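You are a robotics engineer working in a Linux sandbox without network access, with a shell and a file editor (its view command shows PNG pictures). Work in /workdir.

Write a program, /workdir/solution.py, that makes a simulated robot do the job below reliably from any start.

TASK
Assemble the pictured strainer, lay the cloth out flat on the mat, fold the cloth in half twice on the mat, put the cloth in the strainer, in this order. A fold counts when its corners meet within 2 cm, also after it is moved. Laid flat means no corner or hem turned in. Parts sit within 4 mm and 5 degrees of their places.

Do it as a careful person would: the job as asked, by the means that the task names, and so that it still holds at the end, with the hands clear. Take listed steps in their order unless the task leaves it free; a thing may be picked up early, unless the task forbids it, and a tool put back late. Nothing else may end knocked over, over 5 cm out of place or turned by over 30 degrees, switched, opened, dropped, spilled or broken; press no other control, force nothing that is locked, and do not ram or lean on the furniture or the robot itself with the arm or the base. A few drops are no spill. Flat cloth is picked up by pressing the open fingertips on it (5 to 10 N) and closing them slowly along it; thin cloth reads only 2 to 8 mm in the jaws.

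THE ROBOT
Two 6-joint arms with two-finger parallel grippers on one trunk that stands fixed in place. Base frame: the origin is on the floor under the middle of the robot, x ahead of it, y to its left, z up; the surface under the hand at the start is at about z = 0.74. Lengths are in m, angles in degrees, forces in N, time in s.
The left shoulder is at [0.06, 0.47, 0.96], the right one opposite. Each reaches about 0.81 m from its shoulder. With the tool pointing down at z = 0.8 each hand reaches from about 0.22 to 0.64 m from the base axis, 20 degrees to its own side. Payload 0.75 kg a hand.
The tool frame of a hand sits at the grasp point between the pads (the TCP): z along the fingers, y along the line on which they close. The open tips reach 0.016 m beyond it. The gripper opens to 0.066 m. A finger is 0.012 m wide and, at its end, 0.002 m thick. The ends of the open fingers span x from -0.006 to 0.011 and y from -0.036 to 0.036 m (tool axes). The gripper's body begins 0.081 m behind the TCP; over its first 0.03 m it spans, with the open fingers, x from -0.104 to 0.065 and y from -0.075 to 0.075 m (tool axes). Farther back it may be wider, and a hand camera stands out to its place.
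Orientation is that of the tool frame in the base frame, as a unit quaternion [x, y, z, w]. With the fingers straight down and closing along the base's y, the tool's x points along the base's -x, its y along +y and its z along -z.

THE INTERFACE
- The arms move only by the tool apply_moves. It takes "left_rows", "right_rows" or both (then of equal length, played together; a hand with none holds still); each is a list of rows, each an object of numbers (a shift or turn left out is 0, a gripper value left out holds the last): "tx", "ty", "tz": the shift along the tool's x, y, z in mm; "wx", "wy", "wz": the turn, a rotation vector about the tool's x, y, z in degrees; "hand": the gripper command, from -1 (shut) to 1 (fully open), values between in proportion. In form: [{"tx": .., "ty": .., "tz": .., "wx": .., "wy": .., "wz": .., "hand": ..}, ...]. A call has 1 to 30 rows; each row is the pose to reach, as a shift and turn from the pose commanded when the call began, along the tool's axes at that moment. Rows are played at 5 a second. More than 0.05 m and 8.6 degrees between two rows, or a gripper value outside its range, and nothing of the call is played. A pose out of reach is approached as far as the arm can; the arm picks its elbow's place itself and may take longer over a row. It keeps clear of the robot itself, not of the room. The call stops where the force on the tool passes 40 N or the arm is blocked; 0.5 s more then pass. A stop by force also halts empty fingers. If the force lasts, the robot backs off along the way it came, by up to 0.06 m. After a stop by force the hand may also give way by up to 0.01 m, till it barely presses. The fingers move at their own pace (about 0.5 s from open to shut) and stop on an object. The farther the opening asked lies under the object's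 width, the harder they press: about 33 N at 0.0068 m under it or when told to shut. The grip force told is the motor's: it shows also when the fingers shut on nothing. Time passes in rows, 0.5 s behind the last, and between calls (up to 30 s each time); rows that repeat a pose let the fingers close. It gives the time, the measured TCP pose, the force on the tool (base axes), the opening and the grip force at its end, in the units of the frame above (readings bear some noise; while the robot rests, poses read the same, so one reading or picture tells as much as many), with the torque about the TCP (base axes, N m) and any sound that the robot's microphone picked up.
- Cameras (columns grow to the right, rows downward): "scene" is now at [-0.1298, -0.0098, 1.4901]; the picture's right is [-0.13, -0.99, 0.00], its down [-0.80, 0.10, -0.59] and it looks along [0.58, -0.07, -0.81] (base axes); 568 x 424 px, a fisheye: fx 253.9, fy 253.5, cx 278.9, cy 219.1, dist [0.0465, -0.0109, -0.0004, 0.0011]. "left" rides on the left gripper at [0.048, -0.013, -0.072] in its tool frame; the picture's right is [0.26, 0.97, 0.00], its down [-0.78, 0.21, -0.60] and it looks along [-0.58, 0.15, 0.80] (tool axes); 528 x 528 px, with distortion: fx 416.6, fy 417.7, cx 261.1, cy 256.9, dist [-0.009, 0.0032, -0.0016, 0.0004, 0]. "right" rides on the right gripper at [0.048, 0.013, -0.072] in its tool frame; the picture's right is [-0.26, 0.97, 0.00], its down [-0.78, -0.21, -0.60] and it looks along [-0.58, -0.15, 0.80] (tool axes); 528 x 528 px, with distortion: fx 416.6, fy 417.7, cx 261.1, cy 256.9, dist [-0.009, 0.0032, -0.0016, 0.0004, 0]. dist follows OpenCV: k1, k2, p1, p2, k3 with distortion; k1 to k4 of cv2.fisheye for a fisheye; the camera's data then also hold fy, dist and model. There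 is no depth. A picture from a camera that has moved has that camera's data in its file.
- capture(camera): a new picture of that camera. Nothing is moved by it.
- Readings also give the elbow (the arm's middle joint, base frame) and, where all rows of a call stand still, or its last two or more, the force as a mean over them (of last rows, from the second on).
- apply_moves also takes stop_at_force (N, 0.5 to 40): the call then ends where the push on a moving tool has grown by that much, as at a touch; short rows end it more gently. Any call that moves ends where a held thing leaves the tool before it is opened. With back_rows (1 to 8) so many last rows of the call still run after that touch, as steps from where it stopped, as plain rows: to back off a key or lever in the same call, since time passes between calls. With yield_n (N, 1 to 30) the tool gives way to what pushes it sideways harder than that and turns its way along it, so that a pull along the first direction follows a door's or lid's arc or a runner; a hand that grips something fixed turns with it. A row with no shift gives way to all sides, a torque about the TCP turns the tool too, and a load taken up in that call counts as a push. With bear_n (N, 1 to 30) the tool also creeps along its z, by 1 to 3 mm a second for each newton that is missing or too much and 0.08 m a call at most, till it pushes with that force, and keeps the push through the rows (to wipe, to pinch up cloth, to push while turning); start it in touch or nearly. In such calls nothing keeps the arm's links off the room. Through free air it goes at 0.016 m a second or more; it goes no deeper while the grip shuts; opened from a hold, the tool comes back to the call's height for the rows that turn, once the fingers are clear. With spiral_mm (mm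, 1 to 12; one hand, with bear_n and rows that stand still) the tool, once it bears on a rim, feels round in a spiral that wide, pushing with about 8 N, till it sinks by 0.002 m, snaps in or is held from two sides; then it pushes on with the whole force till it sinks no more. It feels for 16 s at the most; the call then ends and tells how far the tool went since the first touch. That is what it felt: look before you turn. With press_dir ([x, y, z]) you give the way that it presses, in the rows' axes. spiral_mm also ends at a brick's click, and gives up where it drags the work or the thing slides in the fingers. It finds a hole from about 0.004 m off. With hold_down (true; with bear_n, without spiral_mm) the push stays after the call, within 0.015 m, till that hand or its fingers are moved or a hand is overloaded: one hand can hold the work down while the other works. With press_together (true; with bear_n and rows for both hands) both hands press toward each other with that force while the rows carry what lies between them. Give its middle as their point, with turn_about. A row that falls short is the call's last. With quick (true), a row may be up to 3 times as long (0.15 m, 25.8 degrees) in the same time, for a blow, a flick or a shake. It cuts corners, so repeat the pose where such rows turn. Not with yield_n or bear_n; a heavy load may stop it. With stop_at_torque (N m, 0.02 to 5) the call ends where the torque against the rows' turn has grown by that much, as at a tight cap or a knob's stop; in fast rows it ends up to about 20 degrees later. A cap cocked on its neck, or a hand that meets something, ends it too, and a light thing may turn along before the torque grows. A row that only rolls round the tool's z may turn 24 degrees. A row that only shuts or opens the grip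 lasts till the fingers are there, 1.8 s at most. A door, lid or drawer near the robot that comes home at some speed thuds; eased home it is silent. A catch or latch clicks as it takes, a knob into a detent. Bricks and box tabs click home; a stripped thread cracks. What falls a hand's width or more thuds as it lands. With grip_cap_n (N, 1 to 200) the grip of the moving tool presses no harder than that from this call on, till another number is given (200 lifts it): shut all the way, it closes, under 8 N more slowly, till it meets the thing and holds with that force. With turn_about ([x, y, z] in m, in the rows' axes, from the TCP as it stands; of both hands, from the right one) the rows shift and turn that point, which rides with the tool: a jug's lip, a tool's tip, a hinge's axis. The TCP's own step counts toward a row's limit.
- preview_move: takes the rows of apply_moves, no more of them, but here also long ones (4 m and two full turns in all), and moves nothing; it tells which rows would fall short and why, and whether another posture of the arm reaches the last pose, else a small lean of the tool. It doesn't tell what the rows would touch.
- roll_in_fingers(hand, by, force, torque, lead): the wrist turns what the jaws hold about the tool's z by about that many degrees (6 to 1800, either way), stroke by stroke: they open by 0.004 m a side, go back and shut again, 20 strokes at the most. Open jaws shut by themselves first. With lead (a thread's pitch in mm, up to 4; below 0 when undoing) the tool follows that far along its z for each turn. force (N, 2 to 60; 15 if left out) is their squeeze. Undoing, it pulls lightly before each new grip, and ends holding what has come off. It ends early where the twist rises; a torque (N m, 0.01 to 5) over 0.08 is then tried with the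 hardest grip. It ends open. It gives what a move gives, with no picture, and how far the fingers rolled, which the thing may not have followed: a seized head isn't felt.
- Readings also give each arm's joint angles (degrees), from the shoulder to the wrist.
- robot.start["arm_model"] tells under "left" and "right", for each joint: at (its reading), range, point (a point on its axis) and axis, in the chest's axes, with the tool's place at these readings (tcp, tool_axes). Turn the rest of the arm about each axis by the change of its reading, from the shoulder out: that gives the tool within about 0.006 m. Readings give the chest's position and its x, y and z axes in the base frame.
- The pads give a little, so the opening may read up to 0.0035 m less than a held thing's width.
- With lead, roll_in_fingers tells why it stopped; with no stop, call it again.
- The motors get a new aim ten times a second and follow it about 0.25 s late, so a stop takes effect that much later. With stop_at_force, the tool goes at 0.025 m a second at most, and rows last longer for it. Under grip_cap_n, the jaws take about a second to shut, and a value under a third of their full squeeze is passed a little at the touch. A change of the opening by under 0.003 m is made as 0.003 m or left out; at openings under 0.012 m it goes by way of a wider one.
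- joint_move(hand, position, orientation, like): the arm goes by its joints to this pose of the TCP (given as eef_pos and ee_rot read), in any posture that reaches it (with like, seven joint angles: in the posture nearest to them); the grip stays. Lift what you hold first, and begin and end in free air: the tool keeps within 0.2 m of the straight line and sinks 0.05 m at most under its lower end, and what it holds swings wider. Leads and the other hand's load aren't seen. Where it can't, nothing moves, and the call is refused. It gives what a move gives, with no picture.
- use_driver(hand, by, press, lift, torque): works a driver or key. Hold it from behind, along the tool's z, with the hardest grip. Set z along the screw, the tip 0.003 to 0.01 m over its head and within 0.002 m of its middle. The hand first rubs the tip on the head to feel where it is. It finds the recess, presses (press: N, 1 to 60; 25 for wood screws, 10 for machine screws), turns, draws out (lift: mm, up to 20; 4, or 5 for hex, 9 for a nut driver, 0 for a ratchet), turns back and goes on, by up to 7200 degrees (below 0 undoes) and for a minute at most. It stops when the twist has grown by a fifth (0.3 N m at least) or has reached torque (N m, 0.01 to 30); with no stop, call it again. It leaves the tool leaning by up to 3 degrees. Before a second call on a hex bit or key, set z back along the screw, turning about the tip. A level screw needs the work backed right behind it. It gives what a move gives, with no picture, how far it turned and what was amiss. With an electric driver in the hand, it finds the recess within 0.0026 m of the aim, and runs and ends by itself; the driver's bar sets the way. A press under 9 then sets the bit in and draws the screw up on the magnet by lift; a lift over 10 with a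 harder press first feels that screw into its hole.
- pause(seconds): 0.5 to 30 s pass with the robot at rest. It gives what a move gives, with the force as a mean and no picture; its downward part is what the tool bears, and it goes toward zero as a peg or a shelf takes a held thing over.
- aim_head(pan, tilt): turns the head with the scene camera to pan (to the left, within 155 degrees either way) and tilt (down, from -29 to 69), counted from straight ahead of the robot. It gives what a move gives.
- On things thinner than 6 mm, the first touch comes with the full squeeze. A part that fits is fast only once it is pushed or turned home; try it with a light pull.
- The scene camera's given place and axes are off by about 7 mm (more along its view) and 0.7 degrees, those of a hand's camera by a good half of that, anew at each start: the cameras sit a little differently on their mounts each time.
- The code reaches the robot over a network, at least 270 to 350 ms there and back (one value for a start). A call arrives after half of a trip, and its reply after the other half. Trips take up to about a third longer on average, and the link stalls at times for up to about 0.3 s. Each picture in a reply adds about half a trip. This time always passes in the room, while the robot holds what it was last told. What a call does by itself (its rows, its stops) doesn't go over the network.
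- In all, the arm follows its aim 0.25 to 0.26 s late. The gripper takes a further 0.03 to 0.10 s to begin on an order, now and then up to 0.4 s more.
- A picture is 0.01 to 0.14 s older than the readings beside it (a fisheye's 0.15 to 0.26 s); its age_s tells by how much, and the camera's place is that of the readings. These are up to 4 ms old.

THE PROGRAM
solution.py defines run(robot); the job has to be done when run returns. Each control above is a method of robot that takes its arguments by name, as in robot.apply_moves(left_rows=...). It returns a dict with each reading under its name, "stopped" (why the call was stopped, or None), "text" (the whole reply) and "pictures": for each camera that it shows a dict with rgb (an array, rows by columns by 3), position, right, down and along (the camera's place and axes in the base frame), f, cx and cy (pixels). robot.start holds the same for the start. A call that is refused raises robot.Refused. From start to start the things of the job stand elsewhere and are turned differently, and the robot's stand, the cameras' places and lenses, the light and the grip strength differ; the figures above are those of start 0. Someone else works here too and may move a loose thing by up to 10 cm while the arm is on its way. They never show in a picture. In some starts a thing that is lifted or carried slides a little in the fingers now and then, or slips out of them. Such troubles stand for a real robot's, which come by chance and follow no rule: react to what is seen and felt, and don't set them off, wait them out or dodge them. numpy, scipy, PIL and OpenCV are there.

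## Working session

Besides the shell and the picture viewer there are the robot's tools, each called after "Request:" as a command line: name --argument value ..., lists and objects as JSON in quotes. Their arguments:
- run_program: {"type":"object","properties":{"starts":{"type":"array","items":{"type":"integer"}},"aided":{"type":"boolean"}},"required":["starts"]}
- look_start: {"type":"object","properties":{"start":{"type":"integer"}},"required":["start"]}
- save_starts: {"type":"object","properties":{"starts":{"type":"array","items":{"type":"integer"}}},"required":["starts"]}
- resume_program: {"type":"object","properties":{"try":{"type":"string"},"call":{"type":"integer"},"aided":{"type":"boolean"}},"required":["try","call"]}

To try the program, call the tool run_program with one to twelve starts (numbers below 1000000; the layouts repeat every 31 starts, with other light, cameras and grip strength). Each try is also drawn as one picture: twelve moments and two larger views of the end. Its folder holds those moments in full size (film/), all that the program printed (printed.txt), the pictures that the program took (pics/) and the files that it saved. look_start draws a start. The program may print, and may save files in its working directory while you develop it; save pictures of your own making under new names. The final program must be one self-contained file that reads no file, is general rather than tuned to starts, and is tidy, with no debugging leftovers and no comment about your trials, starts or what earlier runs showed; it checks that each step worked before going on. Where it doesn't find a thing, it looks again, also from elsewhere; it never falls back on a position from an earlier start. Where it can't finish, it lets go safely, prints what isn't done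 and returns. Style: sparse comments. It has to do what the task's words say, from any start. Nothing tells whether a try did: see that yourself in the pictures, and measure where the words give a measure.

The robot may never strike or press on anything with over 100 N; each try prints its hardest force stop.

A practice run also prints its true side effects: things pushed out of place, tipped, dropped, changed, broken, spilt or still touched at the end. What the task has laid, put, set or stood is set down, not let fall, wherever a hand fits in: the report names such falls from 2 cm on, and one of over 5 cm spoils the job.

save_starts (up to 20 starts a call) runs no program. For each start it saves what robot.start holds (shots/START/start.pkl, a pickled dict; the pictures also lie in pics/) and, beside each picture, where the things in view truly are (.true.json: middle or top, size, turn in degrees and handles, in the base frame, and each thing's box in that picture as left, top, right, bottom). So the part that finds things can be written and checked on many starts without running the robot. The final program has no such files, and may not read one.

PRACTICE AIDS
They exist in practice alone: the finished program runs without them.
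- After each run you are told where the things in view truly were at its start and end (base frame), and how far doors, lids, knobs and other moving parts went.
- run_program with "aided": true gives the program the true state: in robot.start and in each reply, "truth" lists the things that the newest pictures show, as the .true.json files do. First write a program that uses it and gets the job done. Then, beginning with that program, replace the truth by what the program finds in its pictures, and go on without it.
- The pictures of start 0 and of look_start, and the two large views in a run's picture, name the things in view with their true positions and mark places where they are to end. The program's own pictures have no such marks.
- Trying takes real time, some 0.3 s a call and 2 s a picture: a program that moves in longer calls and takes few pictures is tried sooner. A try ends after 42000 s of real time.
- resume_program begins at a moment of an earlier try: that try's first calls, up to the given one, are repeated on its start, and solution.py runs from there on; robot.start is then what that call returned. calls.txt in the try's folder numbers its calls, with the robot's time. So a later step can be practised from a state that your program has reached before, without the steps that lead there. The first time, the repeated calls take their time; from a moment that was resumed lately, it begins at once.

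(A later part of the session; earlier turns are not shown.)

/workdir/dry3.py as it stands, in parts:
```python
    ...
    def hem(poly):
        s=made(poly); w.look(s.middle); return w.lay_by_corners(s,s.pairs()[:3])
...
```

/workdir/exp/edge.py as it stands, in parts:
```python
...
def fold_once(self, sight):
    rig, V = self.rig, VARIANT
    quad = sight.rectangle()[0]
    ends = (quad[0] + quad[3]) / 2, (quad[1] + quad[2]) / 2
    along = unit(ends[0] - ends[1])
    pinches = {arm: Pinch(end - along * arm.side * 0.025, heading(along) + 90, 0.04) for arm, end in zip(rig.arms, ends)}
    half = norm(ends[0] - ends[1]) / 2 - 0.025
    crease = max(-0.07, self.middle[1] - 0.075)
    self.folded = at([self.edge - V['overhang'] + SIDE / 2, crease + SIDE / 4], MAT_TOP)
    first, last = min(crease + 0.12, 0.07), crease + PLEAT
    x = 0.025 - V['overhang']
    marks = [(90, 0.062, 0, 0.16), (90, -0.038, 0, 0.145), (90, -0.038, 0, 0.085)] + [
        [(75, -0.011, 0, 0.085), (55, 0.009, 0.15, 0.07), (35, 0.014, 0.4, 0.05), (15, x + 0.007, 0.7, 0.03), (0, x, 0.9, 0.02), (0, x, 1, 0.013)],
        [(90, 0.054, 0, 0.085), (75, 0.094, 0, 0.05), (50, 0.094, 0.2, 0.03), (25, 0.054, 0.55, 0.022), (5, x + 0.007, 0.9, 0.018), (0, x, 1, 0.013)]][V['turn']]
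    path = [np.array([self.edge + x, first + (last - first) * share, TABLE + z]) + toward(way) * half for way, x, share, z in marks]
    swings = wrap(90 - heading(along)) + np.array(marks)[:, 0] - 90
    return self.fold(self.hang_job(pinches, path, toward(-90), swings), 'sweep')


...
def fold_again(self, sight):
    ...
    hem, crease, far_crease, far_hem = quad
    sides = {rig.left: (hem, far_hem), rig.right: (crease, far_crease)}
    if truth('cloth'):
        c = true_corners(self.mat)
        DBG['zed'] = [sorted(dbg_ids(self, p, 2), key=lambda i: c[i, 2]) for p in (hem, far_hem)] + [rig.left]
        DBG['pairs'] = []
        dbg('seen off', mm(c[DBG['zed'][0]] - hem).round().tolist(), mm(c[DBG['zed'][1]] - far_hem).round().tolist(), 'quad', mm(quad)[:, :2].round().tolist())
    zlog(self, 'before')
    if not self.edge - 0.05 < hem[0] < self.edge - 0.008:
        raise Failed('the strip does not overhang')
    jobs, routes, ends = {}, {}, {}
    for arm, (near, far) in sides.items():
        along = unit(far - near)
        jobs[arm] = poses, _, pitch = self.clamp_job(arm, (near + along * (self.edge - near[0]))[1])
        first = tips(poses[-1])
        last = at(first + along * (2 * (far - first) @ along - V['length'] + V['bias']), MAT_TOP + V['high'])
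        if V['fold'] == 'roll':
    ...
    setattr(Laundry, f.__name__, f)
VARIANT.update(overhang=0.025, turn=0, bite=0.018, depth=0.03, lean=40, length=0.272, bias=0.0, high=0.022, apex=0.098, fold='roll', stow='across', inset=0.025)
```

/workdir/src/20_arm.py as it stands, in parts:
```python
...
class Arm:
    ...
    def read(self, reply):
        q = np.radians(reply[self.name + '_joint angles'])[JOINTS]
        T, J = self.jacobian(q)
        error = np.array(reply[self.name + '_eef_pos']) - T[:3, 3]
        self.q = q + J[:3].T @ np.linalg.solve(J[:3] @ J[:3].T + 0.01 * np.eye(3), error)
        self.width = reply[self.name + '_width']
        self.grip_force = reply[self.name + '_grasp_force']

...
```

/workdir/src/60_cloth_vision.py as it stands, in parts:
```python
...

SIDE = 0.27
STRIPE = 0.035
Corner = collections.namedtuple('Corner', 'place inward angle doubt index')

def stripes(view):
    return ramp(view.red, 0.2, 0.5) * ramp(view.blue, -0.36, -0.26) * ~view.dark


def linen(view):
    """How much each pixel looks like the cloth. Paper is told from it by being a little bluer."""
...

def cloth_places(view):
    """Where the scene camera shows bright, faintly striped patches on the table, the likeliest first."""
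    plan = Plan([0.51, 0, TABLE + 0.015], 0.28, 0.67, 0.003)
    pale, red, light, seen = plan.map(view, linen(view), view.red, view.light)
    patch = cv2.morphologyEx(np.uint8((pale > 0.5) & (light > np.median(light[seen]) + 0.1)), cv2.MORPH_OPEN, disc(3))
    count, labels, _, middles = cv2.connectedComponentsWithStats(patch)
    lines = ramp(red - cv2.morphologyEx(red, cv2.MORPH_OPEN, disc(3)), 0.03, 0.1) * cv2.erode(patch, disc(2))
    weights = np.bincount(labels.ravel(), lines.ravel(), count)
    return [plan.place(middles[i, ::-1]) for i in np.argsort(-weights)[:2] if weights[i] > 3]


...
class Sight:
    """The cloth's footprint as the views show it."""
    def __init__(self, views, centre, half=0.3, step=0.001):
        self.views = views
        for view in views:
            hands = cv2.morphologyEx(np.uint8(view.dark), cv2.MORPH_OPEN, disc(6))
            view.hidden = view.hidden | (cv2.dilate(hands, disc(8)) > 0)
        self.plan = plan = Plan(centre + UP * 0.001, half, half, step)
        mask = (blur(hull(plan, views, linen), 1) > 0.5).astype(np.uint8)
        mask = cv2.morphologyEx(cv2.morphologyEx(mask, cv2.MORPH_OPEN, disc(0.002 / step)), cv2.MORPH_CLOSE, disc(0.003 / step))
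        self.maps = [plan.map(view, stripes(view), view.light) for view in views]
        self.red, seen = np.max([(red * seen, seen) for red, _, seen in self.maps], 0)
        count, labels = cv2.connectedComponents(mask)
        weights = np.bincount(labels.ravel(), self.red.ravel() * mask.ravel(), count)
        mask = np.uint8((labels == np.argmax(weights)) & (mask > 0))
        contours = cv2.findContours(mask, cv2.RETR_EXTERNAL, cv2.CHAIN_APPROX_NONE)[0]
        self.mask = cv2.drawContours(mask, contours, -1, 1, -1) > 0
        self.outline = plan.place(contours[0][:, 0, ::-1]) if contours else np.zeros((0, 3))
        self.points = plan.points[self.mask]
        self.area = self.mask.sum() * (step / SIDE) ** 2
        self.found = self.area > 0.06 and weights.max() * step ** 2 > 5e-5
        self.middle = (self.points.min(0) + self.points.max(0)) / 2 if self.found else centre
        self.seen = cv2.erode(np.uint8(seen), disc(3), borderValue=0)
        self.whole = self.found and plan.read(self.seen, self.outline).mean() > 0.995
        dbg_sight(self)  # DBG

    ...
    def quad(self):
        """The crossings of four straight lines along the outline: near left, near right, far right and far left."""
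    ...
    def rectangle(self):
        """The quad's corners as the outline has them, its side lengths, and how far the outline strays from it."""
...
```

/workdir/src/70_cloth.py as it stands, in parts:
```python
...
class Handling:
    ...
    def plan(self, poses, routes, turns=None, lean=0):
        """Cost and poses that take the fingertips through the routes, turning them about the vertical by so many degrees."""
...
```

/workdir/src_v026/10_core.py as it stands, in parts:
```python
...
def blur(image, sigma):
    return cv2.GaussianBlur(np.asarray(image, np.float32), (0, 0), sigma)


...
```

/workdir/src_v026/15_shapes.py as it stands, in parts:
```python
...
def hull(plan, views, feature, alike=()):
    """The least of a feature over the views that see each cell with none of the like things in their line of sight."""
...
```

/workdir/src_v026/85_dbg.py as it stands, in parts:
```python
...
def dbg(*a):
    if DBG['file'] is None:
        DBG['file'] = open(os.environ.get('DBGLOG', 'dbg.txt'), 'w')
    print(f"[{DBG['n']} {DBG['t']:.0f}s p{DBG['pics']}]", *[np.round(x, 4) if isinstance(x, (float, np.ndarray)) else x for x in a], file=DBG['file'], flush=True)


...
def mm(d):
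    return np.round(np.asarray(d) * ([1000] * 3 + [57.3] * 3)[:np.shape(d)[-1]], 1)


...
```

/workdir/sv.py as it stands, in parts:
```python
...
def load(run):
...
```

View /workdir/v/a.png

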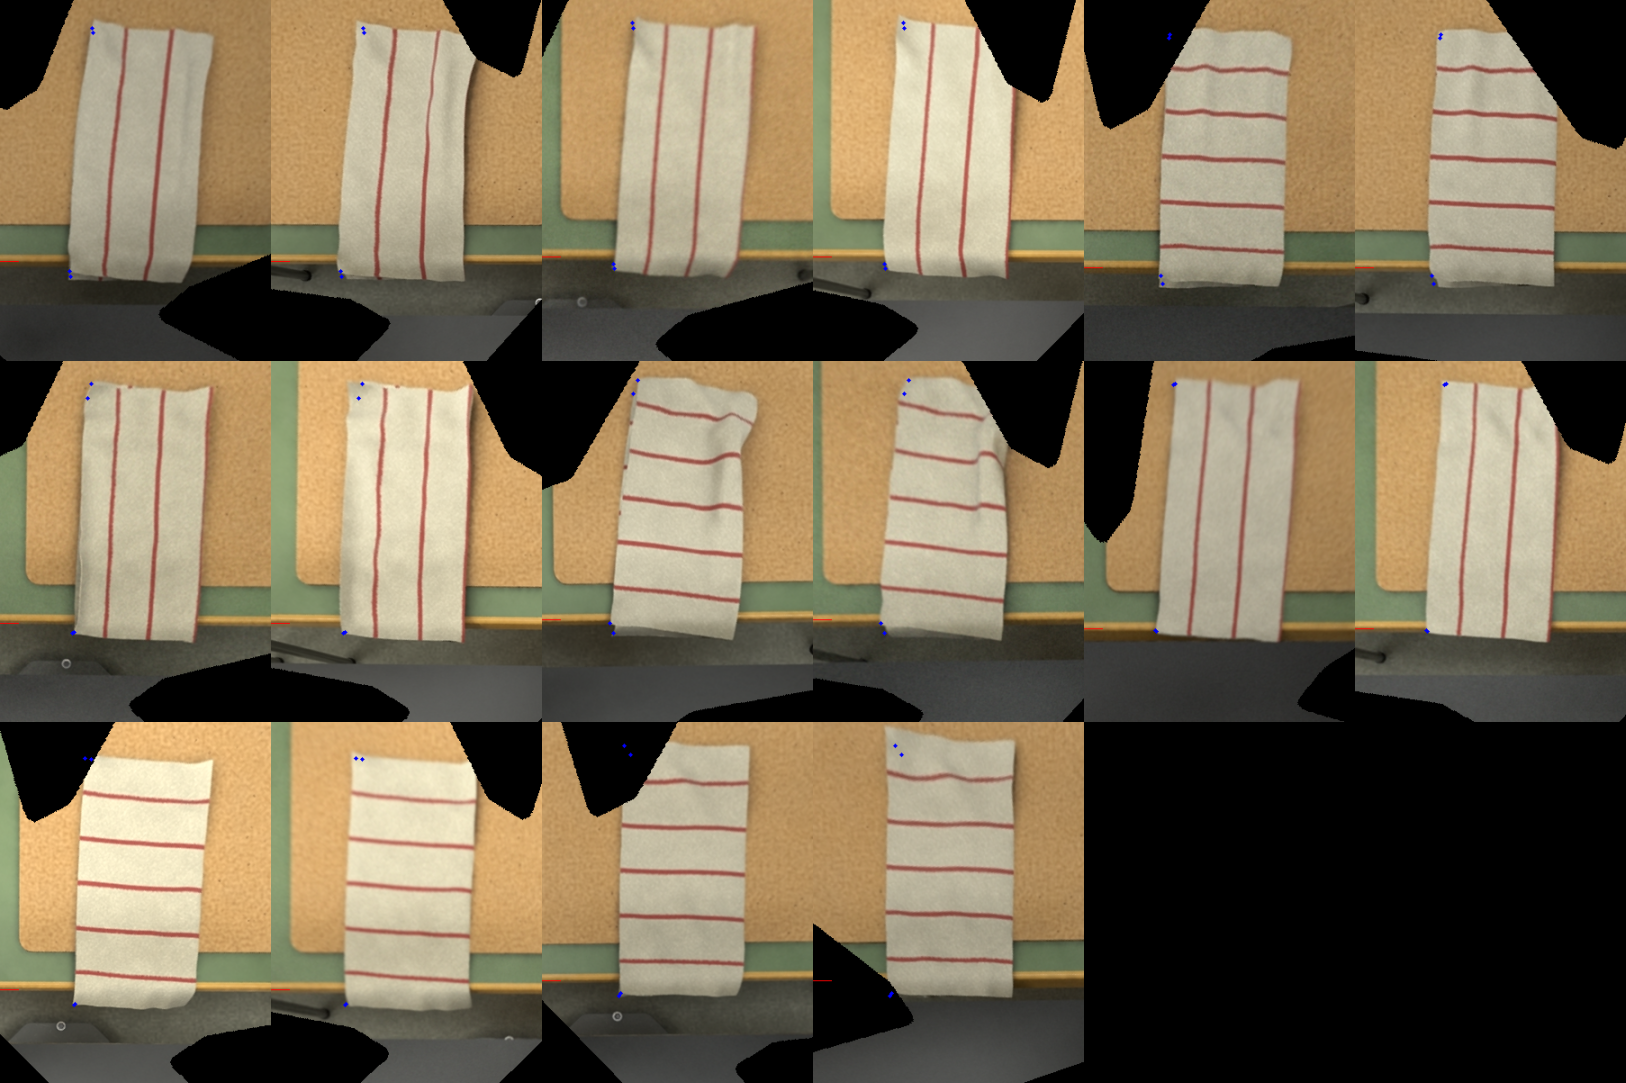

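```bash
cd /workdir && python3 - <<'E'
import re
f='src/60_cloth_vision.py'; s=open(f).read()
s=s.replace('''def cloth_places(view):''','''def bright(view):
    """Which pixels are about as bright as the cloth: that tells it from the grey floor."""
    light, near = view.light + view.red, blur(stripes(view) * linen(view), 3) > 0.1
    return light > np.percentile(light[near], 60) - 0.5 if near.any() else ~view.dark


def cloth_places(view):''')
s=s.replace('''        mask = (blur(hull(plan, views, linen), 1) > 0.5).astype(np.uint8)
''','''        likeness = hull(plan, views, linen) * np.maximum(hull(plan, views, bright), plan.points[..., 0] > TABLE_EDGE + 0.008)
        mask = (blur(likeness, 1) > 0.5).astype(np.uint8)
''')
s=s.replace("SIDE = 0.27\n","SIDE = 0.27\nTABLE_EDGE = 0.236\n")
open(f,'w').write(s)
f='exp/edge.py'; s=open(f).read()
s=s.replace("VARIANT.update(overhang=0.025,","VARIANT.update(overhang=0.032,")
s=s.replace("(15, x + 0.007, 0.7, 0.03), (0, x, 0.9, 0.02), (0, x, 1, 0.013)]","(15, x + 0.007, 0.7, 0.03), (3, x, 0.9, 0.02), (3, x, 1, 0.013)]").replace("(5, x + 0.007, 0.9, 0.018), (0, x, 1, 0.013)]","(7, x + 0.007, 0.9, 0.018), (3, x, 1, 0.013)]")
s=s.replace("if not self.edge - 0.05 < hem[0] < self.edge - 0.008:","if not self.edge - 0.05 < hem[0] < self.edge - 0.006:")
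open(f,'w').write(s)
E
python3 build.py exp/edge.py+exp/e11.py fresh && cat > an41.py <<'E'
import sv,sys,cv2,numpy as np
from mont import mont
m=sv.m; ims=[]
for s in (1,3,4,5,6,7,8,9):
    mat,get,S=sv.load(f'030_start{s}')
    ps=[int(l.split()[2][1:-1]) for l in open(f'runs/030_start{s}/dbg.txt') if 'FOLD1' in l]
    i,vs,centre,c=[x for x in S if x[0]<=ps[0]][-1]
    sg=m.Sight([get(j) for j in vs],centre); q,sides,stray=sg.rectangle()
    print(s,round(sg.area,3),sg.whole,m.mm(sg.quad())[:,:2].round().tolist(),np.round(sides*1000),round(stray,4), m.mm(c[np.argsort(c[:,0])])[:,:2].round().tolist())
E
python3 an41.py; cat dry6.py | head -40
```

```text
1 0.512 True [[225.0, 166.0], [218.0, 24.0], [492.0, 18.0], [501.0, 140.0]] [141. 273. 123. 278.] 0.0171 [[223.0, 158.0], [229.0, 159.0], [494.0, 134.0], [499.0, 135.0]]
3 0.515 True [[227.0, 67.0], [226.0, -70.0], [496.0, -88.0], [505.0, 45.0]] [136. 271. 133. 279.] 0.0088 [[232.0, 64.0], [237.0, 65.0], [499.0, 43.0], [505.0, 44.0]]
4 0.528 True [[218.0, 108.0], [214.0, -30.0], [493.0, -38.0], [497.0, 97.0]] [139. 279. 135. 279.] 0.0086 [[215.0, 102.0], [224.0, 104.0], [488.0, 95.0], [492.0, 94.0]]
5 0.51 True [[225.0, 67.0], [219.0, -68.0], [492.0, -75.0], [507.0, 53.0]] [136. 273. 129. 282.] 0.013 [[228.0, 68.0], [229.0, 66.0], [489.0, 51.0], [505.0, 46.0]]
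6 0.503 True [[238.0, 69.0], [222.0, -71.0], [496.0, -72.0], [516.0, 43.0]] [142. 274. 116. 280.] 0.024 [[228.0, 64.0], [239.0, 68.0], [494.0, 42.0], [509.0, 38.0]]
7 0.532 True [[228.0, 67.0], [219.0, -70.0], [501.0, -89.0], [505.0, 45.0]] [137. 283. 134. 278.] 0.0078 [[230.0, 65.0], [231.0, 66.0], [504.0, 46.0], [505.0, 44.0]]
8 0.518 True [[215.0, 68.0], [213.0, -66.0], [481.0, -82.0], [492.0, 57.0]] [134. 269. 140. 277.] 0.0109 [[216.0, 67.0], [217.0, 66.0], [489.0, 47.0], [490.0, 54.0]]
9 0.538 False [[228.0, 58.0], [226.0, -78.0], [495.0, -78.0], [523.0, 61.0]] [136. 269. 142. 295.] 0.0079 [[226.0, 60.0], [229.0, 58.0], [494.0, 46.0], [504.0, 54.0]]
from dry3 import *
for my in (-0.05,0,0.05,0.1):
    w=setup(my); p=w.place; m.Sight=lambda *a,**k:None
    def var(f,**k):
        def g(): m.VARIANT.update(k); return f()
        return g
    one=lambda:(w.look(p),w.fold_once(made(rect(p,.135,.135,2))))[1]
    def two():
        c=m.at([w.edge-.025+.135,max(-.07,my-.075)+.0675],m.MAT_TOP); w.look(c,.17); return w.fold_again(made(rect(c,.136,.07,1)))
    def stow(real,k):
        def f():
            c=m.at([.415 if k==3 else .368,max(-.07,my-.075)+.0675],m.MAT_TOP)
            m.VARIANT['way']=-135 if real else 135; w.look(c,.14); return w.stow(made(rect(c,.069,.069,2)),w.sieve[:3,3]+m.UP*m.MESH_HEIGHT if real else m.at([.39,max(0,my-.08)],m.MAT_TOP),k)
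        return f
    steps=dict(one0=var(one,turn=0),one1=var(one,turn=1),roll=var(two,fold='roll'),zed=var(two,fold='zed'))
    for k in ('across','pleat'):
        for c in (0,3): steps[f'stow_{k}{c}']=var(stow(True,c),stow=k); steps[f'mock_{k}{c}']=var(stow(False,c),stow=k)
    for name,f in steps.items():
        if sys.argv[1:] and name not in sys.argv[1:] and name.split('_')[0] not in sys.argv[1:]: continue
        rows[0]=0; worst.clear(); t=time.time(); m.dbg('=====',my,name)
        try: r=f()
        except m.Failed as e: r='FAILED '+str(e); m.dbg(traceback.format_exc()); w.rig.holding=[]
        if w.rig.holding: w.put_down()
        print(my,name,r,'rows',rows[0],'cpu %.1f'%(time.time()-t),{k:round(float(v),3) for k,v in worst.items()},flush=True)
```

```bash
cd /workdir && timeout 500 python3 dry6.py one0 one1 roll zed 2>&1 | cut -c1-170
```

```text
-0.05 one0 True rows 127 cpu 4.7 {'jump': 0.16, 'gap': 0.011}
-0.05 one1 True rows 133 cpu 4.6 {'jump': 0.232, 'gap': 0.009}
-0.05 roll True rows 113 cpu 0.6 {'jump': 0.224, 'gap': 0.012}
-0.05 zed True rows 155 cpu 0.6 {'jump': 0.143, 'gap': 0.012}
0 one0 True rows 123 cpu 4.9 {'jump': 0.16, 'gap': 0.011}
0 one1 True rows 122 cpu 4.6 {'jump': 0.232, 'gap': 0.009}
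0 roll True rows 117 cpu 0.6 {'jump': 0.255, 'gap': 0.012}
0 zed True rows 155 cpu 0.6 {'jump': 0.143, 'gap': 0.012}
0.05 one0 True rows 123 cpu 4.4 {'jump': 0.13, 'gap': 0.013}
0.05 one1 True rows 125 cpu 4.0 {'jump': 0.139, 'gap': 0.012}
0.05 roll True rows 118 cpu 0.6 {'jump': 0.261, 'gap': 0.02}
0.05 zed True rows 156 cpu 0.6 {'jump': 0.148, 'gap': 0.021}
0.1 one0 True rows 119 cpu 4.9 {'jump': 0.185, 'gap': 0.012}
0.1 one1 True rows 122 cpu 4.3 {'jump': 0.185, 'gap': 0.013}
0.1 roll True rows 115 cpu 0.6 {'jump': 0.26, 'gap': 0.022}
0.1 zed True rows 152 cpu 0.6 {'jump': 0.16, 'gap': 0.024}
```

Request:
run_program --starts '[1,3,4,5,6,7,8,9,10,11]' --aided true

```text
start 1: the program ran to its end; ended at 500 s after 216 calls; force stops 2, the hardest at 43 N; side effects: none; picture: runs/031_start1/film.png
truly, at the start (base frame, m): bearer rail middle [0.558, -0.252, 0.757], turned -96.0 degrees; bearer rail middle [0.716, -0.315, 0.757], turned -87.0 degrees; bearer rail middle [0.633, -0.25, 0.757], turned -81.0 degrees; strainer middle [0.381, 0.395, 0.758], turned -84.0 degrees; cloth middle [0.584, 0.402, 0.755], its own corners [[0.677, 0.468, 0.742], [0.644, 0.372, 0.741], [0.53, 0.336, 0.741], [0.572, 0.469, 0.774]], 31% lying open; mat top [0.453, 0.1, 0.744], turned 90.0 degrees; strain sieve top [0.381, 0.395, 0.751], turned -84.0 degrees
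truly, at the end (base frame, m): bearer rail middle [0.558, -0.252, 0.757], turned -96.0 degrees; bearer rail middle [0.716, -0.315, 0.757], turned -87.0 degrees; bearer rail middle [0.633, -0.25, 0.757], turned -81.0 degrees; strainer middle [0.361, 0.541, 0.758], turned -84.0 degrees; cloth middle [0.346, 0.097, 0.744], its own corners [[0.222, 0.16, 0.719], [0.231, 0.159, 0.714], [0.482, 0.157, 0.745], [0.48, 0.164, 0.754]], 47% lying open; mat top [0.453, 0.1, 0.744], turned 90.0 degrees; strain sieve top [0.361, 0.541, 0.751], turned -84.0 degrees; stoneware dish middle [0.398, -0.225, 0.765], turned -90.0 degrees

start 3: the program ran to its end; ended at 474 s after 184 calls; force stops 3, the hardest at 51 N; side effects: none; picture: runs/031_start3/film.png
truly, at the start (base frame, m): bearer rail middle [0.552, -0.363, 0.757], turned -89.0 degrees; bearer rail middle [0.601, -0.381, 0.757], turned -90.0 degrees; bearer rail middle [0.692, -0.368, 0.757], turned -91.0 degrees; strainer middle [0.378, 0.307, 0.758], turned 7.0 degrees; cloth middle [0.599, 0.244, 0.757], its own corners [[0.668, 0.329, 0.741], [0.64, 0.242, 0.741], [0.576, 0.154, 0.741], [0.602, 0.232, 0.781]], 29% lying open; mat top [0.453, -0.05, 0.744], turned 90.0 degrees; strain sieve top [0.378, 0.307, 0.751], turned 7.0 degrees
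truly, at the end (base frame, m): bearer rail middle [0.552, -0.363, 0.757], turned -89.0 degrees; bearer rail middle [0.601, -0.381, 0.757], turned -90.0 degrees; bearer rail middle [0.692, -0.368, 0.757], turned -91.0 degrees; strainer middle [0.345, 0.436, 0.758], turned 15.0 degrees; cloth middle [0.322, -0.053, 0.75], its own corners [[0.314, -0.244, 0.746], [0.314, -0.095, 0.745], [0.257, 0.118, 0.779], [0.431, -0.024, 0.746]], 54% lying open; mat top [0.453, -0.05, 0.744], turned 90.0 degrees; strain sieve top [0.345, 0.436, 0.751], turned 15.0 degrees

start 4: the program ran to its end; ended at 548 s after 252 calls; force stops 4, the hardest at 50 N; side effects: none; picture: runs/031_start4/film.png
truly, at the start (base frame, m): bearer rail middle [0.549, -0.298, 0.757], turned -89.0 degrees; bearer rail middle [0.6, -0.284, 0.757], turned -87.0 degrees; bearer rail middle [0.706, -0.346, 0.757], turned -76.0 degrees; strainer middle [0.381, 0.453, 0.758], turned 7.0 degrees; cloth middle [0.604, 0.359, 0.758], its own corners [[0.682, 0.435, 0.741], [0.678, 0.334, 0.741], [0.567, 0.3, 0.741], [0.618, 0.408, 0.765]], 28% lying open; mat top [0.453, 0.05, 0.744], turned 90.0 degrees; strain sieve top [0.381, 0.453, 0.751], turned 7.0 degrees; stoneware dish middle [0.398, -0.275, 0.765], turned -90.0 degrees; leaflet middle [0.728, 0.028, 0.873], turned -90.0 degrees
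truly, at the end (base frame, m): bearer rail middle [0.549, -0.298, 0.757], turned -89.0 degrees; bearer rail middle [0.6, -0.284, 0.757], turned -87.0 degrees; bearer rail middle [0.706, -0.346, 0.757], turned -76.0 degrees; strainer middle [0.368, 0.548, 0.758], turned 7.0 degrees; cloth middle [0.423, 0.045, 0.752], its own corners [[0.5, 0.086, 0.745], [0.479, 0.11, 0.745], [0.369, 0.007, 0.761], [0.49, 0.107, 0.758]], 25% lying open; mat top [0.453, 0.05, 0.744], turned 90.0 degrees; strain sieve top [0.368, 0.548, 0.751], turned 7.0 degrees; leaflet middle [0.728, 0.028, 0.873], turned -90.0 degrees; stoneware dish middle [0.398, -0.275, 0.765], turned -90.0 degrees

start 5: the program ran to its end; ended at 415 s after 177 calls; force stops 0; side effects: none; picture: runs/031_start5/film.png
truly, at the start (base frame, m): bearer rail middle [0.554, -0.361, 0.757], turned -89.0 degrees; bearer rail middle [0.635, -0.387, 0.757], turned -93.0 degrees; bearer rail middle [0.71, -0.41, 0.757], turned 96.0 degrees; strainer middle [0.372, 0.295, 0.758], turned -94.0 degrees; cloth middle [0.617, 0.239, 0.763], its own corners [[0.661, 0.328, 0.741], [0.643, 0.229, 0.741], [0.601, 0.123, 0.746], [0.646, 0.312, 0.765]], 22% lying open; mat top [0.453, -0.05, 0.744], turned 90.0 degrees; strain sieve top [0.372, 0.295, 0.751], turned -94.0 degrees; stoneware dish middle [0.398, -0.375, 0.765], turned -90.0 degrees
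truly, at the end (base frame, m): bearer rail middle [0.554, -0.361, 0.757], turned -89.0 degrees; bearer rail middle [0.635, -0.387, 0.757], turned -93.0 degrees; bearer rail middle [0.71, -0.41, 0.757], turned 96.0 degrees; strainer middle [0.359, 0.547, 0.758], turned -94.0 degrees; cloth middle [0.439, -0.052, 0.747], its own corners [[0.526, 0.098, 0.752], [0.53, -0.156, 0.766], [0.321, -0.201, 0.745], [0.334, 0.065, 0.753]], 83% lying open; mat top [0.453, -0.05, 0.744], turned 90.0 degrees; strain sieve top [0.359, 0.547, 0.751], turned -94.0 degrees; stoneware dish middle [0.398, -0.375, 0.765], turned -90.0 degrees

start 6: the program ran to its end; ended at 450 s after 201 calls; force stops 2, the hardest at 41 N; side effects: none; picture: runs/031_start6/film.png
truly, at the start (base frame, m): bearer rail middle [0.553, -0.373, 0.757], turned -87.0 degrees; bearer rail middle [0.603, -0.385, 0.757], turned -89.0 degrees; bearer rail middle [0.682, -0.332, 0.757], turned -92.0 degrees; strainer middle [0.375, 0.323, 0.758], turned 84.0 degrees; cloth middle [0.613, 0.262, 0.758], its own corners [[0.685, 0.328, 0.741], [0.648, 0.24, 0.741], [0.573, 0.196, 0.749], [0.603, 0.341, 0.757]], 23% lying open; mat top [0.453, -0.05, 0.744], turned 90.0 degrees; strain sieve top [0.375, 0.323, 0.751], turned 84.0 degrees; stoneware dish middle [0.398, -0.375, 0.765], turned -90.0 degrees
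truly, at the end (base frame, m): bearer rail middle [0.553, -0.373, 0.757], turned -87.0 degrees; bearer rail middle [0.603, -0.385, 0.757], turned -89.0 degrees; bearer rail middle [0.682, -0.332, 0.757], turned -92.0 degrees; strainer middle [0.369, 0.536, 0.758], turned 83.0 degrees; cloth middle [0.429, -0.029, 0.747], its own corners [[0.53, 0.084, 0.758], [0.548, -0.177, 0.745], [0.273, -0.149, 0.745], [0.322, 0.117, 0.746]], 93% lying open; mat top [0.453, -0.05, 0.744], turned 90.0 degrees; stoneware dish middle [0.398, -0.375, 0.765], turned -90.0 degrees

start 7: the program ran to its end; ended at 464 s after 216 calls; force stops 2, the hardest at 43 N; side effects: none; picture: runs/031_start7/film.png
truly, at the start (base frame, m): bearer rail middle [0.557, -0.435, 0.757], turned -92.0 degrees; bearer rail middle [0.603, -0.37, 0.757], turned -90.0 degrees; bearer rail middle [0.653, -0.29, 0.757], turned -98.0 degrees; strainer middle [0.385, 0.282, 0.758], turned -84.0 degrees; cloth middle [0.596, 0.262, 0.756], its own corners [[0.646, 0.353, 0.741], [0.627, 0.245, 0.741], [0.562, 0.154, 0.741], [0.618, 0.323, 0.742]], 25% lying open; mat top [0.453, -0.05, 0.744], turned 90.0 degrees; strain sieve top [0.385, 0.282, 0.751], turned -84.0 degrees; stoneware dish middle [0.398, -0.375, 0.765], turned -90.0 degrees
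truly, at the end (base frame, m): bearer rail middle [0.557, -0.435, 0.757], turned -92.0 degrees; bearer rail middle [0.603, -0.37, 0.757], turned -90.0 degrees; bearer rail middle [0.653, -0.29, 0.757], turned -98.0 degrees; strainer middle [0.368, 0.545, 0.758], turned -85.0 degrees; cloth middle [0.409, -0.084, 0.751], its own corners [[0.28, 0.038, 0.745], [0.367, -0.087, 0.745], [0.463, -0.223, 0.745], [0.551, 0.02, 0.75]], 71% lying open; mat top [0.453, -0.05, 0.744], turned 90.0 degrees; strain sieve top [0.368, 0.545, 0.751], turned -85.0 degrees; stoneware dish middle [0.398, -0.375, 0.765], turned -90.0 degrees

start 8: the program ran to its end; ended at 280 s after 129 calls; force stops 0; side effects: none; picture: runs/031_start8/film.png
truly, at the start (base frame, m): bearer rail middle [0.551, -0.399, 0.757], turned -88.0 degrees; bearer rail middle [0.601, -0.373, 0.757], turned -92.0 degrees; bearer rail middle [0.677, -0.373, 0.757], turned -80.0 degrees; strainer middle [0.381, 0.253, 0.758], turned -94.0 degrees; cloth middle [0.566, 0.271, 0.756], its own corners [[0.646, 0.341, 0.741], [0.645, 0.252, 0.747], [0.518, 0.185, 0.741], [0.494, 0.319, 0.783]], 31% lying open; mat top [0.453, -0.05, 0.744], turned 90.0 degrees; strain sieve top [0.381, 0.253, 0.751], turned -94.0 degrees; stoneware dish middle [0.398, -0.375, 0.765], turned -90.0 degrees
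truly, at the end (base frame, m): bearer rail middle [0.551, -0.399, 0.757], turned -88.0 degrees; bearer rail middle [0.601, -0.373, 0.757], turned -92.0 degrees; bearer rail middle [0.677, -0.373, 0.757], turned -80.0 degrees; strainer middle [0.371, 0.541, 0.758], turned -94.0 degrees; cloth middle [0.346, -0.007, 0.744], its own corners [[0.235, 0.057, 0.713], [0.214, 0.059, 0.729], [0.486, 0.056, 0.747], [0.483, 0.053, 0.745]], 50% lying open; mat top [0.453, -0.05, 0.744], turned 90.0 degrees; strain sieve top [0.371, 0.541, 0.751], turned -94.0 degrees; stoneware dish middle [0.398, -0.375, 0.765], turned -90.0 degrees
FAILED operands could not be broadcast together with remapped shapes [original->remapped]: (5,)  and requested shape (6,)

start 9: the program ran to its end; ended at 462 s after 207 calls; force stops 2, the hardest at 41 N; side effects: none; picture: runs/031_start9/film.png
truly, at the start (base frame, m): bearer rail middle [0.545, -0.376, 0.757], turned -92.0 degrees; bearer rail middle [0.601, -0.354, 0.757], turned -83.0 degrees; bearer rail middle [0.679, -0.311, 0.757], turned 91.0 degrees; strainer middle [0.392, 0.32, 0.758], turned -93.0 degrees; cloth middle [0.601, 0.298, 0.757], its own corners [[0.647, 0.389, 0.741], [0.63, 0.29, 0.741], [0.591, 0.186, 0.766], [0.613, 0.357, 0.742]], 27% lying open; mat top [0.453, 0.0, 0.744], turned 90.0 degrees; strain sieve top [0.392, 0.32, 0.751], turned -93.0 degrees
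truly, at the end (base frame, m): bearer rail middle [0.545, -0.376, 0.757], turned -92.0 degrees; bearer rail middle [0.601, -0.354, 0.757], turned -83.0 degrees; bearer rail middle [0.679, -0.311, 0.757], turned 91.0 degrees; strainer middle [0.364, 0.536, 0.758], turned -94.0 degrees; cloth middle [0.288, -0.021, 0.749], its own corners [[0.345, 0.092, 0.746], [0.239, -0.16, 0.743], [0.245, -0.163, 0.747], [0.367, 0.072, 0.745]], 33% lying open; mat top [0.453, 0.0, 0.744], turned 90.0 degrees; strain sieve top [0.364, 0.536, 0.751], turned -94.0 degrees; stoneware dish middle [0.398, -0.325, 0.765], turned -90.0 degrees

start 10: the program ran to its end; ended at 412 s after 196 calls; force stops 2, the hardest at 44 N; side effects: none; picture: runs/031_start10/film.png
truly, at the start (base frame, m): bearer rail middle [0.553, -0.378, 0.757], turned -89.0 degrees; bearer rail middle [0.626, -0.403, 0.757], turned -81.0 degrees; bearer rail middle [0.718, -0.412, 0.757], turned 87.0 degrees; strainer middle [0.389, 0.314, 0.758], turned 0.0 degrees; cloth middle [0.626, 0.264, 0.758], its own corners [[0.682, 0.347, 0.741], [0.649, 0.247, 0.741], [0.588, 0.17, 0.761], [0.64, 0.342, 0.743]], 25% lying open; mat top [0.453, -0.05, 0.744], turned 90.0 degrees; strain sieve top [0.389, 0.314, 0.751], turned 0.0 degrees
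truly, at the end (base frame, m): bearer rail middle [0.553, -0.378, 0.757], turned -89.0 degrees; bearer rail middle [0.626, -0.403, 0.757], turned -81.0 degrees; bearer rail middle [0.718, -0.412, 0.757], turned 87.0 degrees; strainer middle [0.369, 0.507, 0.758], turned -2.0 degrees; cloth middle [0.481, -0.069, 0.753], its own corners [[0.514, 0.077, 0.77], [0.527, -0.178, 0.779], [0.513, -0.166, 0.746], [0.334, -0.044, 0.746]], 51% lying open; mat top [0.453, -0.05, 0.744], turned 90.0 degrees; strain sieve top [0.369, 0.507, 0.751], turned -2.0 degrees; stoneware dish middle [0.398, -0.375, 0.765], turned -90.0 degrees

start 11: the program ran to its end; ended at 461 s after 205 calls; force stops 0; side effects: none; picture: runs/031_start11/film.png
truly, at the start (base frame, m): bearer rail middle [0.549, -0.353, 0.757], turned 88.0 degrees; bearer rail middle [0.602, -0.261, 0.757], turned -95.0 degrees; bearer rail middle [0.673, -0.314, 0.757], turned -93.0 degrees; strainer middle [0.38, 0.384, 0.758], turned -85.0 degrees; cloth middle [0.59, 0.355, 0.762], its own corners [[0.643, 0.438, 0.741], [0.619, 0.343, 0.741], [0.57, 0.251, 0.743], [0.612, 0.408, 0.742]], 23% lying open; mat top [0.453, 0.05, 0.744], turned 90.0 degrees; strain sieve top [0.38, 0.384, 0.751], turned -85.0 degrees; stoneware dish middle [0.398, -0.275, 0.765], turned -90.0 degrees
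truly, at the end (base frame, m): bearer rail middle [0.549, -0.353, 0.757], turned 88.0 degrees; bearer rail middle [0.602, -0.261, 0.757], turned -95.0 degrees; bearer rail middle [0.673, -0.314, 0.757], turned -93.0 degrees; strainer middle [0.369, 0.539, 0.758], turned -85.0 degrees; cloth middle [0.345, 0.049, 0.744], its own corners [[0.483, 0.112, 0.745], [0.217, 0.104, 0.723], [0.215, 0.113, 0.721], [0.479, 0.115, 0.748]], 49% lying open; mat top [0.453, 0.05, 0.744], turned 90.0 degrees; strain sieve top [0.369, 0.539, 0.751], turned -85.0 degrees; stoneware dish middle [0.398, -0.275, 0.765], turned -90.0 degrees
```

```bash
cd /workdir && for s in 1 3 4 6; do echo == $s; sed -n '/FOLD1/,/FOLD2/p' runs/031_start$s/dbg.txt | cut -c1-230; done
```

```text
== 1
[201 474s p27] FOLD1 open 0.48 gaps [([2, -7, -9], 1), ([10, -1, -5], -30)] most 261 [[226, 60, -25], [236, 59, -30], [486, 57, 1], [484, 64, 10]]
[201 474s p27] shape True 0.49 [137. 256. 138. 258.] 0.0073
[201 474s p27] seen off [[6.0, -6.0, -31.0], [-4.0, -5.0, -26.0]] [[-2.0, -11.0, 0.0], [-4.0, -4.0, 9.0]] quad [[229.0, 165.0], [232.0, 28.0], [488.0, 30.0], [488.0, 168.0]]
[201 474s p27] Z before held [-10, 1, 5] free [-2, 7, 9] h-f [-254, 0, -33] h-tip [-42, 94, -322] f [485, 160, 6] z [1, 10, -25, -30] most 261 [65.5, 65.9]
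[201 474s p27] clamp left 10 [0.2295 0.1471 0.745 ] low 0.0071
[201 474s p27] clamp right 15 [0.2295 0.0457 0.745 ] low 0.0035
[205 484s p27] STOPPED stopped in row 1 (right hand): the force on the tool passed its limit at 43 N (the readings are from after the stop); the commanded pose is now the measured one
[207 487s p27] STOPPED stopped in row 1 (right hand): the force on the tool passed its limit at 40 N (the readings are from after the stop); the commanded pose is now the measured one
[207 487s p27] under right [-10.4   5.5  14.5   0.9   1.2   0.4] [-0.1, 0.7, 1.0]
[207 487s p27] Z under held [-10, 1, 5] free [-2, 7, 9] h-f [-254, 0, -33] h-tip [9, -16, -197] f [485, 160, 6] z [1, 10, -25, -30] most 261 [65.5, 65.9]
[209 490s p28] clamped right [-1.7 -0.9 -0.1 -0.1  0.1 -0. ] [1.3, 3.0, -2.4]
[209 490s p28] Z clamped held [-10, 1, 5] free [-2, 7, 9] h-f [-254, 0, -33] h-tip [9, -16, -197] f [485, 160, 6] z [1, 10, -25, -30] most 261 [65.5, 0.0]
[211 492s p29] opened open 0.47 gaps [] most 261 [[226, 60, -25], [235, 59, -30], [486, 57, 1], [484, 64, 10]]
[216 499s p31] FOLD2 open 0.47 gaps [] most 261 [[226, 60, -25], [235, 59, -30], [486, 57, 1], [484, 64, 10]]
== 3
== 4
[217 492s p26] FOLD1 open 0.49 gaps [([-2, -13, -30], -39), ([-17, 26, -2], 1)] most 268 [[483, 33, 3], [466, 59, 1], [218, 48, -39], [220, 61, -9]]
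[217 492s p26] shape True 0.507 [135. 273. 138. 277.] 0.0225
[217 492s p26] seen off [[2.0, -8.0, -40.0], [5.0, 5.0, -10.0]] [[-27.0, -5.0, 0.0], [-10.0, -32.0, 2.0]] quad [[215.0, 101.0], [211.0, -34.0], [484.0, -28.0], [492.0, 110.0]]
[217 492s p26] Z before held [2, 13, 30] free [17, -26, 2] h-f [-255, 8, -26] h-tip [13, -43, -372] f [474, 91, 2] z [1, 3, -9, -39] most 268 [65.9, 65.9]
[217 492s p26] clamp left 20 [0.2225 0.0836 0.745 ] low -0.0006
[217 492s p26] clamp right 10 [ 0.2225 -0.0156  0.745 ] low 0.0071
[220 501s p26] STOPPED stopped in row 1 (right hand): the force on the tool passed its limit at 50 N (the readings are from after the stop) (hand on the robot's body); the commanded pose is now the measured one
[222 503s p26] STOPPED stopped in row 1 (right hand): the force on the tool passed its limit at 47 N (the readings are from after the stop) (hand on the robot's body); the commanded pose is now the measured one
[222 503s p26] under right [-4.1  3.3 17.1  1.7  1.5 -0.6] [0.2, -0.5, 1.3]
[222 503s p26] Z under held [4, 13, 29] free [17, -26, 2] h-f [-256, 9, -26] h-tip [9, -9, -192] f [474, 91, 2] z [1, 3, -9, -38] most 270 [65.9, 65.9]
[225 507s p27] clamped right [ 0.4 -1.3  0.8  0.1 -0.  -0.1] [-1.6, -1.3, 1.4]
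[225 507s p27] Z clamped held [-4, 10, 33] free [17, -26, 2] h-f [-256, 6, -26] h-tip [10, -13, -192] f [474, 91, 2] z [1, 3, -7, -40] most 267 [65.9, 1.7]
[227 511s p28] STOPPED stopped in row 13 (left hand): the force on the tool passed its limit at 44 N (the readings are from after the stop); the commanded pose is now the measured one
[228 513s p28] STOPPED stopped in row 5 (left hand): the force on the tool passed its limit at 40 N (the readings are from after the stop); the commanded pose is now the measured one
[228 513s p28] under left [-1.3 16.5 18.4 -0.4  2.1  1.3] [0.0, -0.4, 0.6]
[228 513s p28] Z under held [-3, 10, 33] free [17, -26, 2] h-f [-256, 6, -26] h-tip [12, 20, -29] f [474, 91, 2] z [1, 3, -7, -40] most 267 [65.8, 1.7]
[231 516s p29] clamped left [-0.3  0.9  0.6 -0.  -0.1 -0.1] [-1.6, 0.4, 1.1]
[231 516s p29] Z clamped held [14, -2, 46] free [17, -26, 2] h-f [-248, 1, -18] h-tip [4, 7, -18] f [474, 91, 2] z [1, 3, 7, -39] most 267 [1.5, 1.7]
[234 519s p31] Z leg2 held [53, 33, 87] free [17, -26, 1] h-f [-225, -14, 16] h-tip [-20, -4, -43] f [474, 91, 2] z [1, 2, 61, -26] most 262 [1.4, 1.4]
[236 522s p32] Z leg4 held [74, 88, 109] free [17, -26, 0] h-f [-179, -41, 50] h-tip [-36, -31, -56] f [474, 91, 1] z [1, 1, 106, -3] most 235 [1.4, 1.3]
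[239 526s p34] Z leg7 held [101, 97, 83] free [17, -26, 0] h-f [-103, -43, 42] h-tip [-58, -37, -43] f [474, 91, 1] z [1, 1, 84, 1] most 179 [1.4, 1.4]
[242 530s p36] Z leg9 held [117, 86, 16] free [19, -23, 0] h-f [-65, -42, 25] h-tip [-70, -37, -2] f [483, 92, 1] z [1, 1, 34, 18] most 152 [1.4, 1.4]
[244 532s p36] Z laid held [110, 92, 10] free [21, -23, 0] h-f [-64, -44, 21] h-tip [-67, -40, 0] f [486, 93, 1] z [1, 1, 27, 17] most 152 [1.4, 1.4]
[246 534s p37] Z opened held [122, 99, -3] free [21, -24, 0] h-f [-60, -41, 14] h-tip [-70, -60, 0] f [486, 93, 1] z [1, 1, 14, 17] most 157 [21.7, 21.6]
[247 537s p37] Z released held [122, 99, -3] free [21, -24, 0] h-f [-60, -41, 14] h-tip [-67, -70, -117] f [486, 93, 1] z [1, 1, 14, 17] most 157 [21.7, 21.6]
[252 547s p39] FOLD2 open 0.25 gaps [] most 157 [[497, 36, 1], [476, 60, 1], [365, -42, 17], [487, 57, 14]]
== 6
[131 288s p16] FOLD1 open 0.49 gaps [([7, -2, -24], -33), ([-5, 7, -16], 1)] most 269 [[486, 105, 17], [218, 106, -9], [225, 104, -33], [481, 112, 1]]
[131 288s p16] shape True 0.5158 [138. 264. 136. 281.] 0.0075
[131 288s p16] seen off [[8.0, -5.0, -34.0], [1.0, -3.0, -10.0]] [[-17.0, -0.0, 0.0], [-12.0, -7.0, 16.0]] quad [[217.0, 67.0], [230.0, -70.0], [494.0, -65.0], [497.0, 71.0]]
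[131 288s p16] Z before held [-7, 2, 24] free [5, -7, 16] h-f [-262, -4, -30] h-tip [14, -71, -258] f [483, 67, 9] z [1, 17, -9, -33] most 269 [66.0, 65.9]
[131 288s p16] clamp left 10 [0.233  0.0492 0.745 ] low 0.0071
[131 288s p16] clamp right 15 [ 0.233  -0.0519  0.745 ] low 0.0035
[133 297s p16] STOPPED stopped in row 13 (right hand): the force on the tool passed its limit at 40 N (the readings are from after the stop); the commanded pose is now the measured one
[134 299s p16] STOPPED stopped in row 4 (right hand): the force on the tool passed its limit at 41 N (the readings are from after the stop); the commanded pose is now the measured one
[134 299s p16] under right [-5.7 -2.1 14.9  0.6  1.6 -0.4] [0.6, 0.1, 3.1]
[134 299s p16] Z under held [-8, 2, 24] free [5, -7, 16] h-f [-262, -4, -30] h-tip [-4, -14, -187] f [483, 67, 9] z [1, 17, -9, -33] most 269 [66.0, 65.5]
[136 302s p17] clamped right [ 0.6 -0.7  1.2 -0.1 -0.  -0.4] [0.8, 1.6, -1.4]
[136 302s p17] Z clamped held [-7, 1, 23] free [5, -7, 16] h-f [-262, -5, -30] h-tip [-4, -16, -188] f [483, 67, 9] z [1, 17, -10, -33] most 269 [66.0, 0.0]
[138 304s p18] opened open 0.49 gaps [] most 269 [[486, 105, 17], [218, 104, -10], [225, 103, -33], [481, 112, 1]]
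[147 316s p22] FOLD2 open 0.49 gaps [] most 269 [[486, 105, 17], [218, 104, -10], [225, 103, -33], [481, 112, 1]]
```

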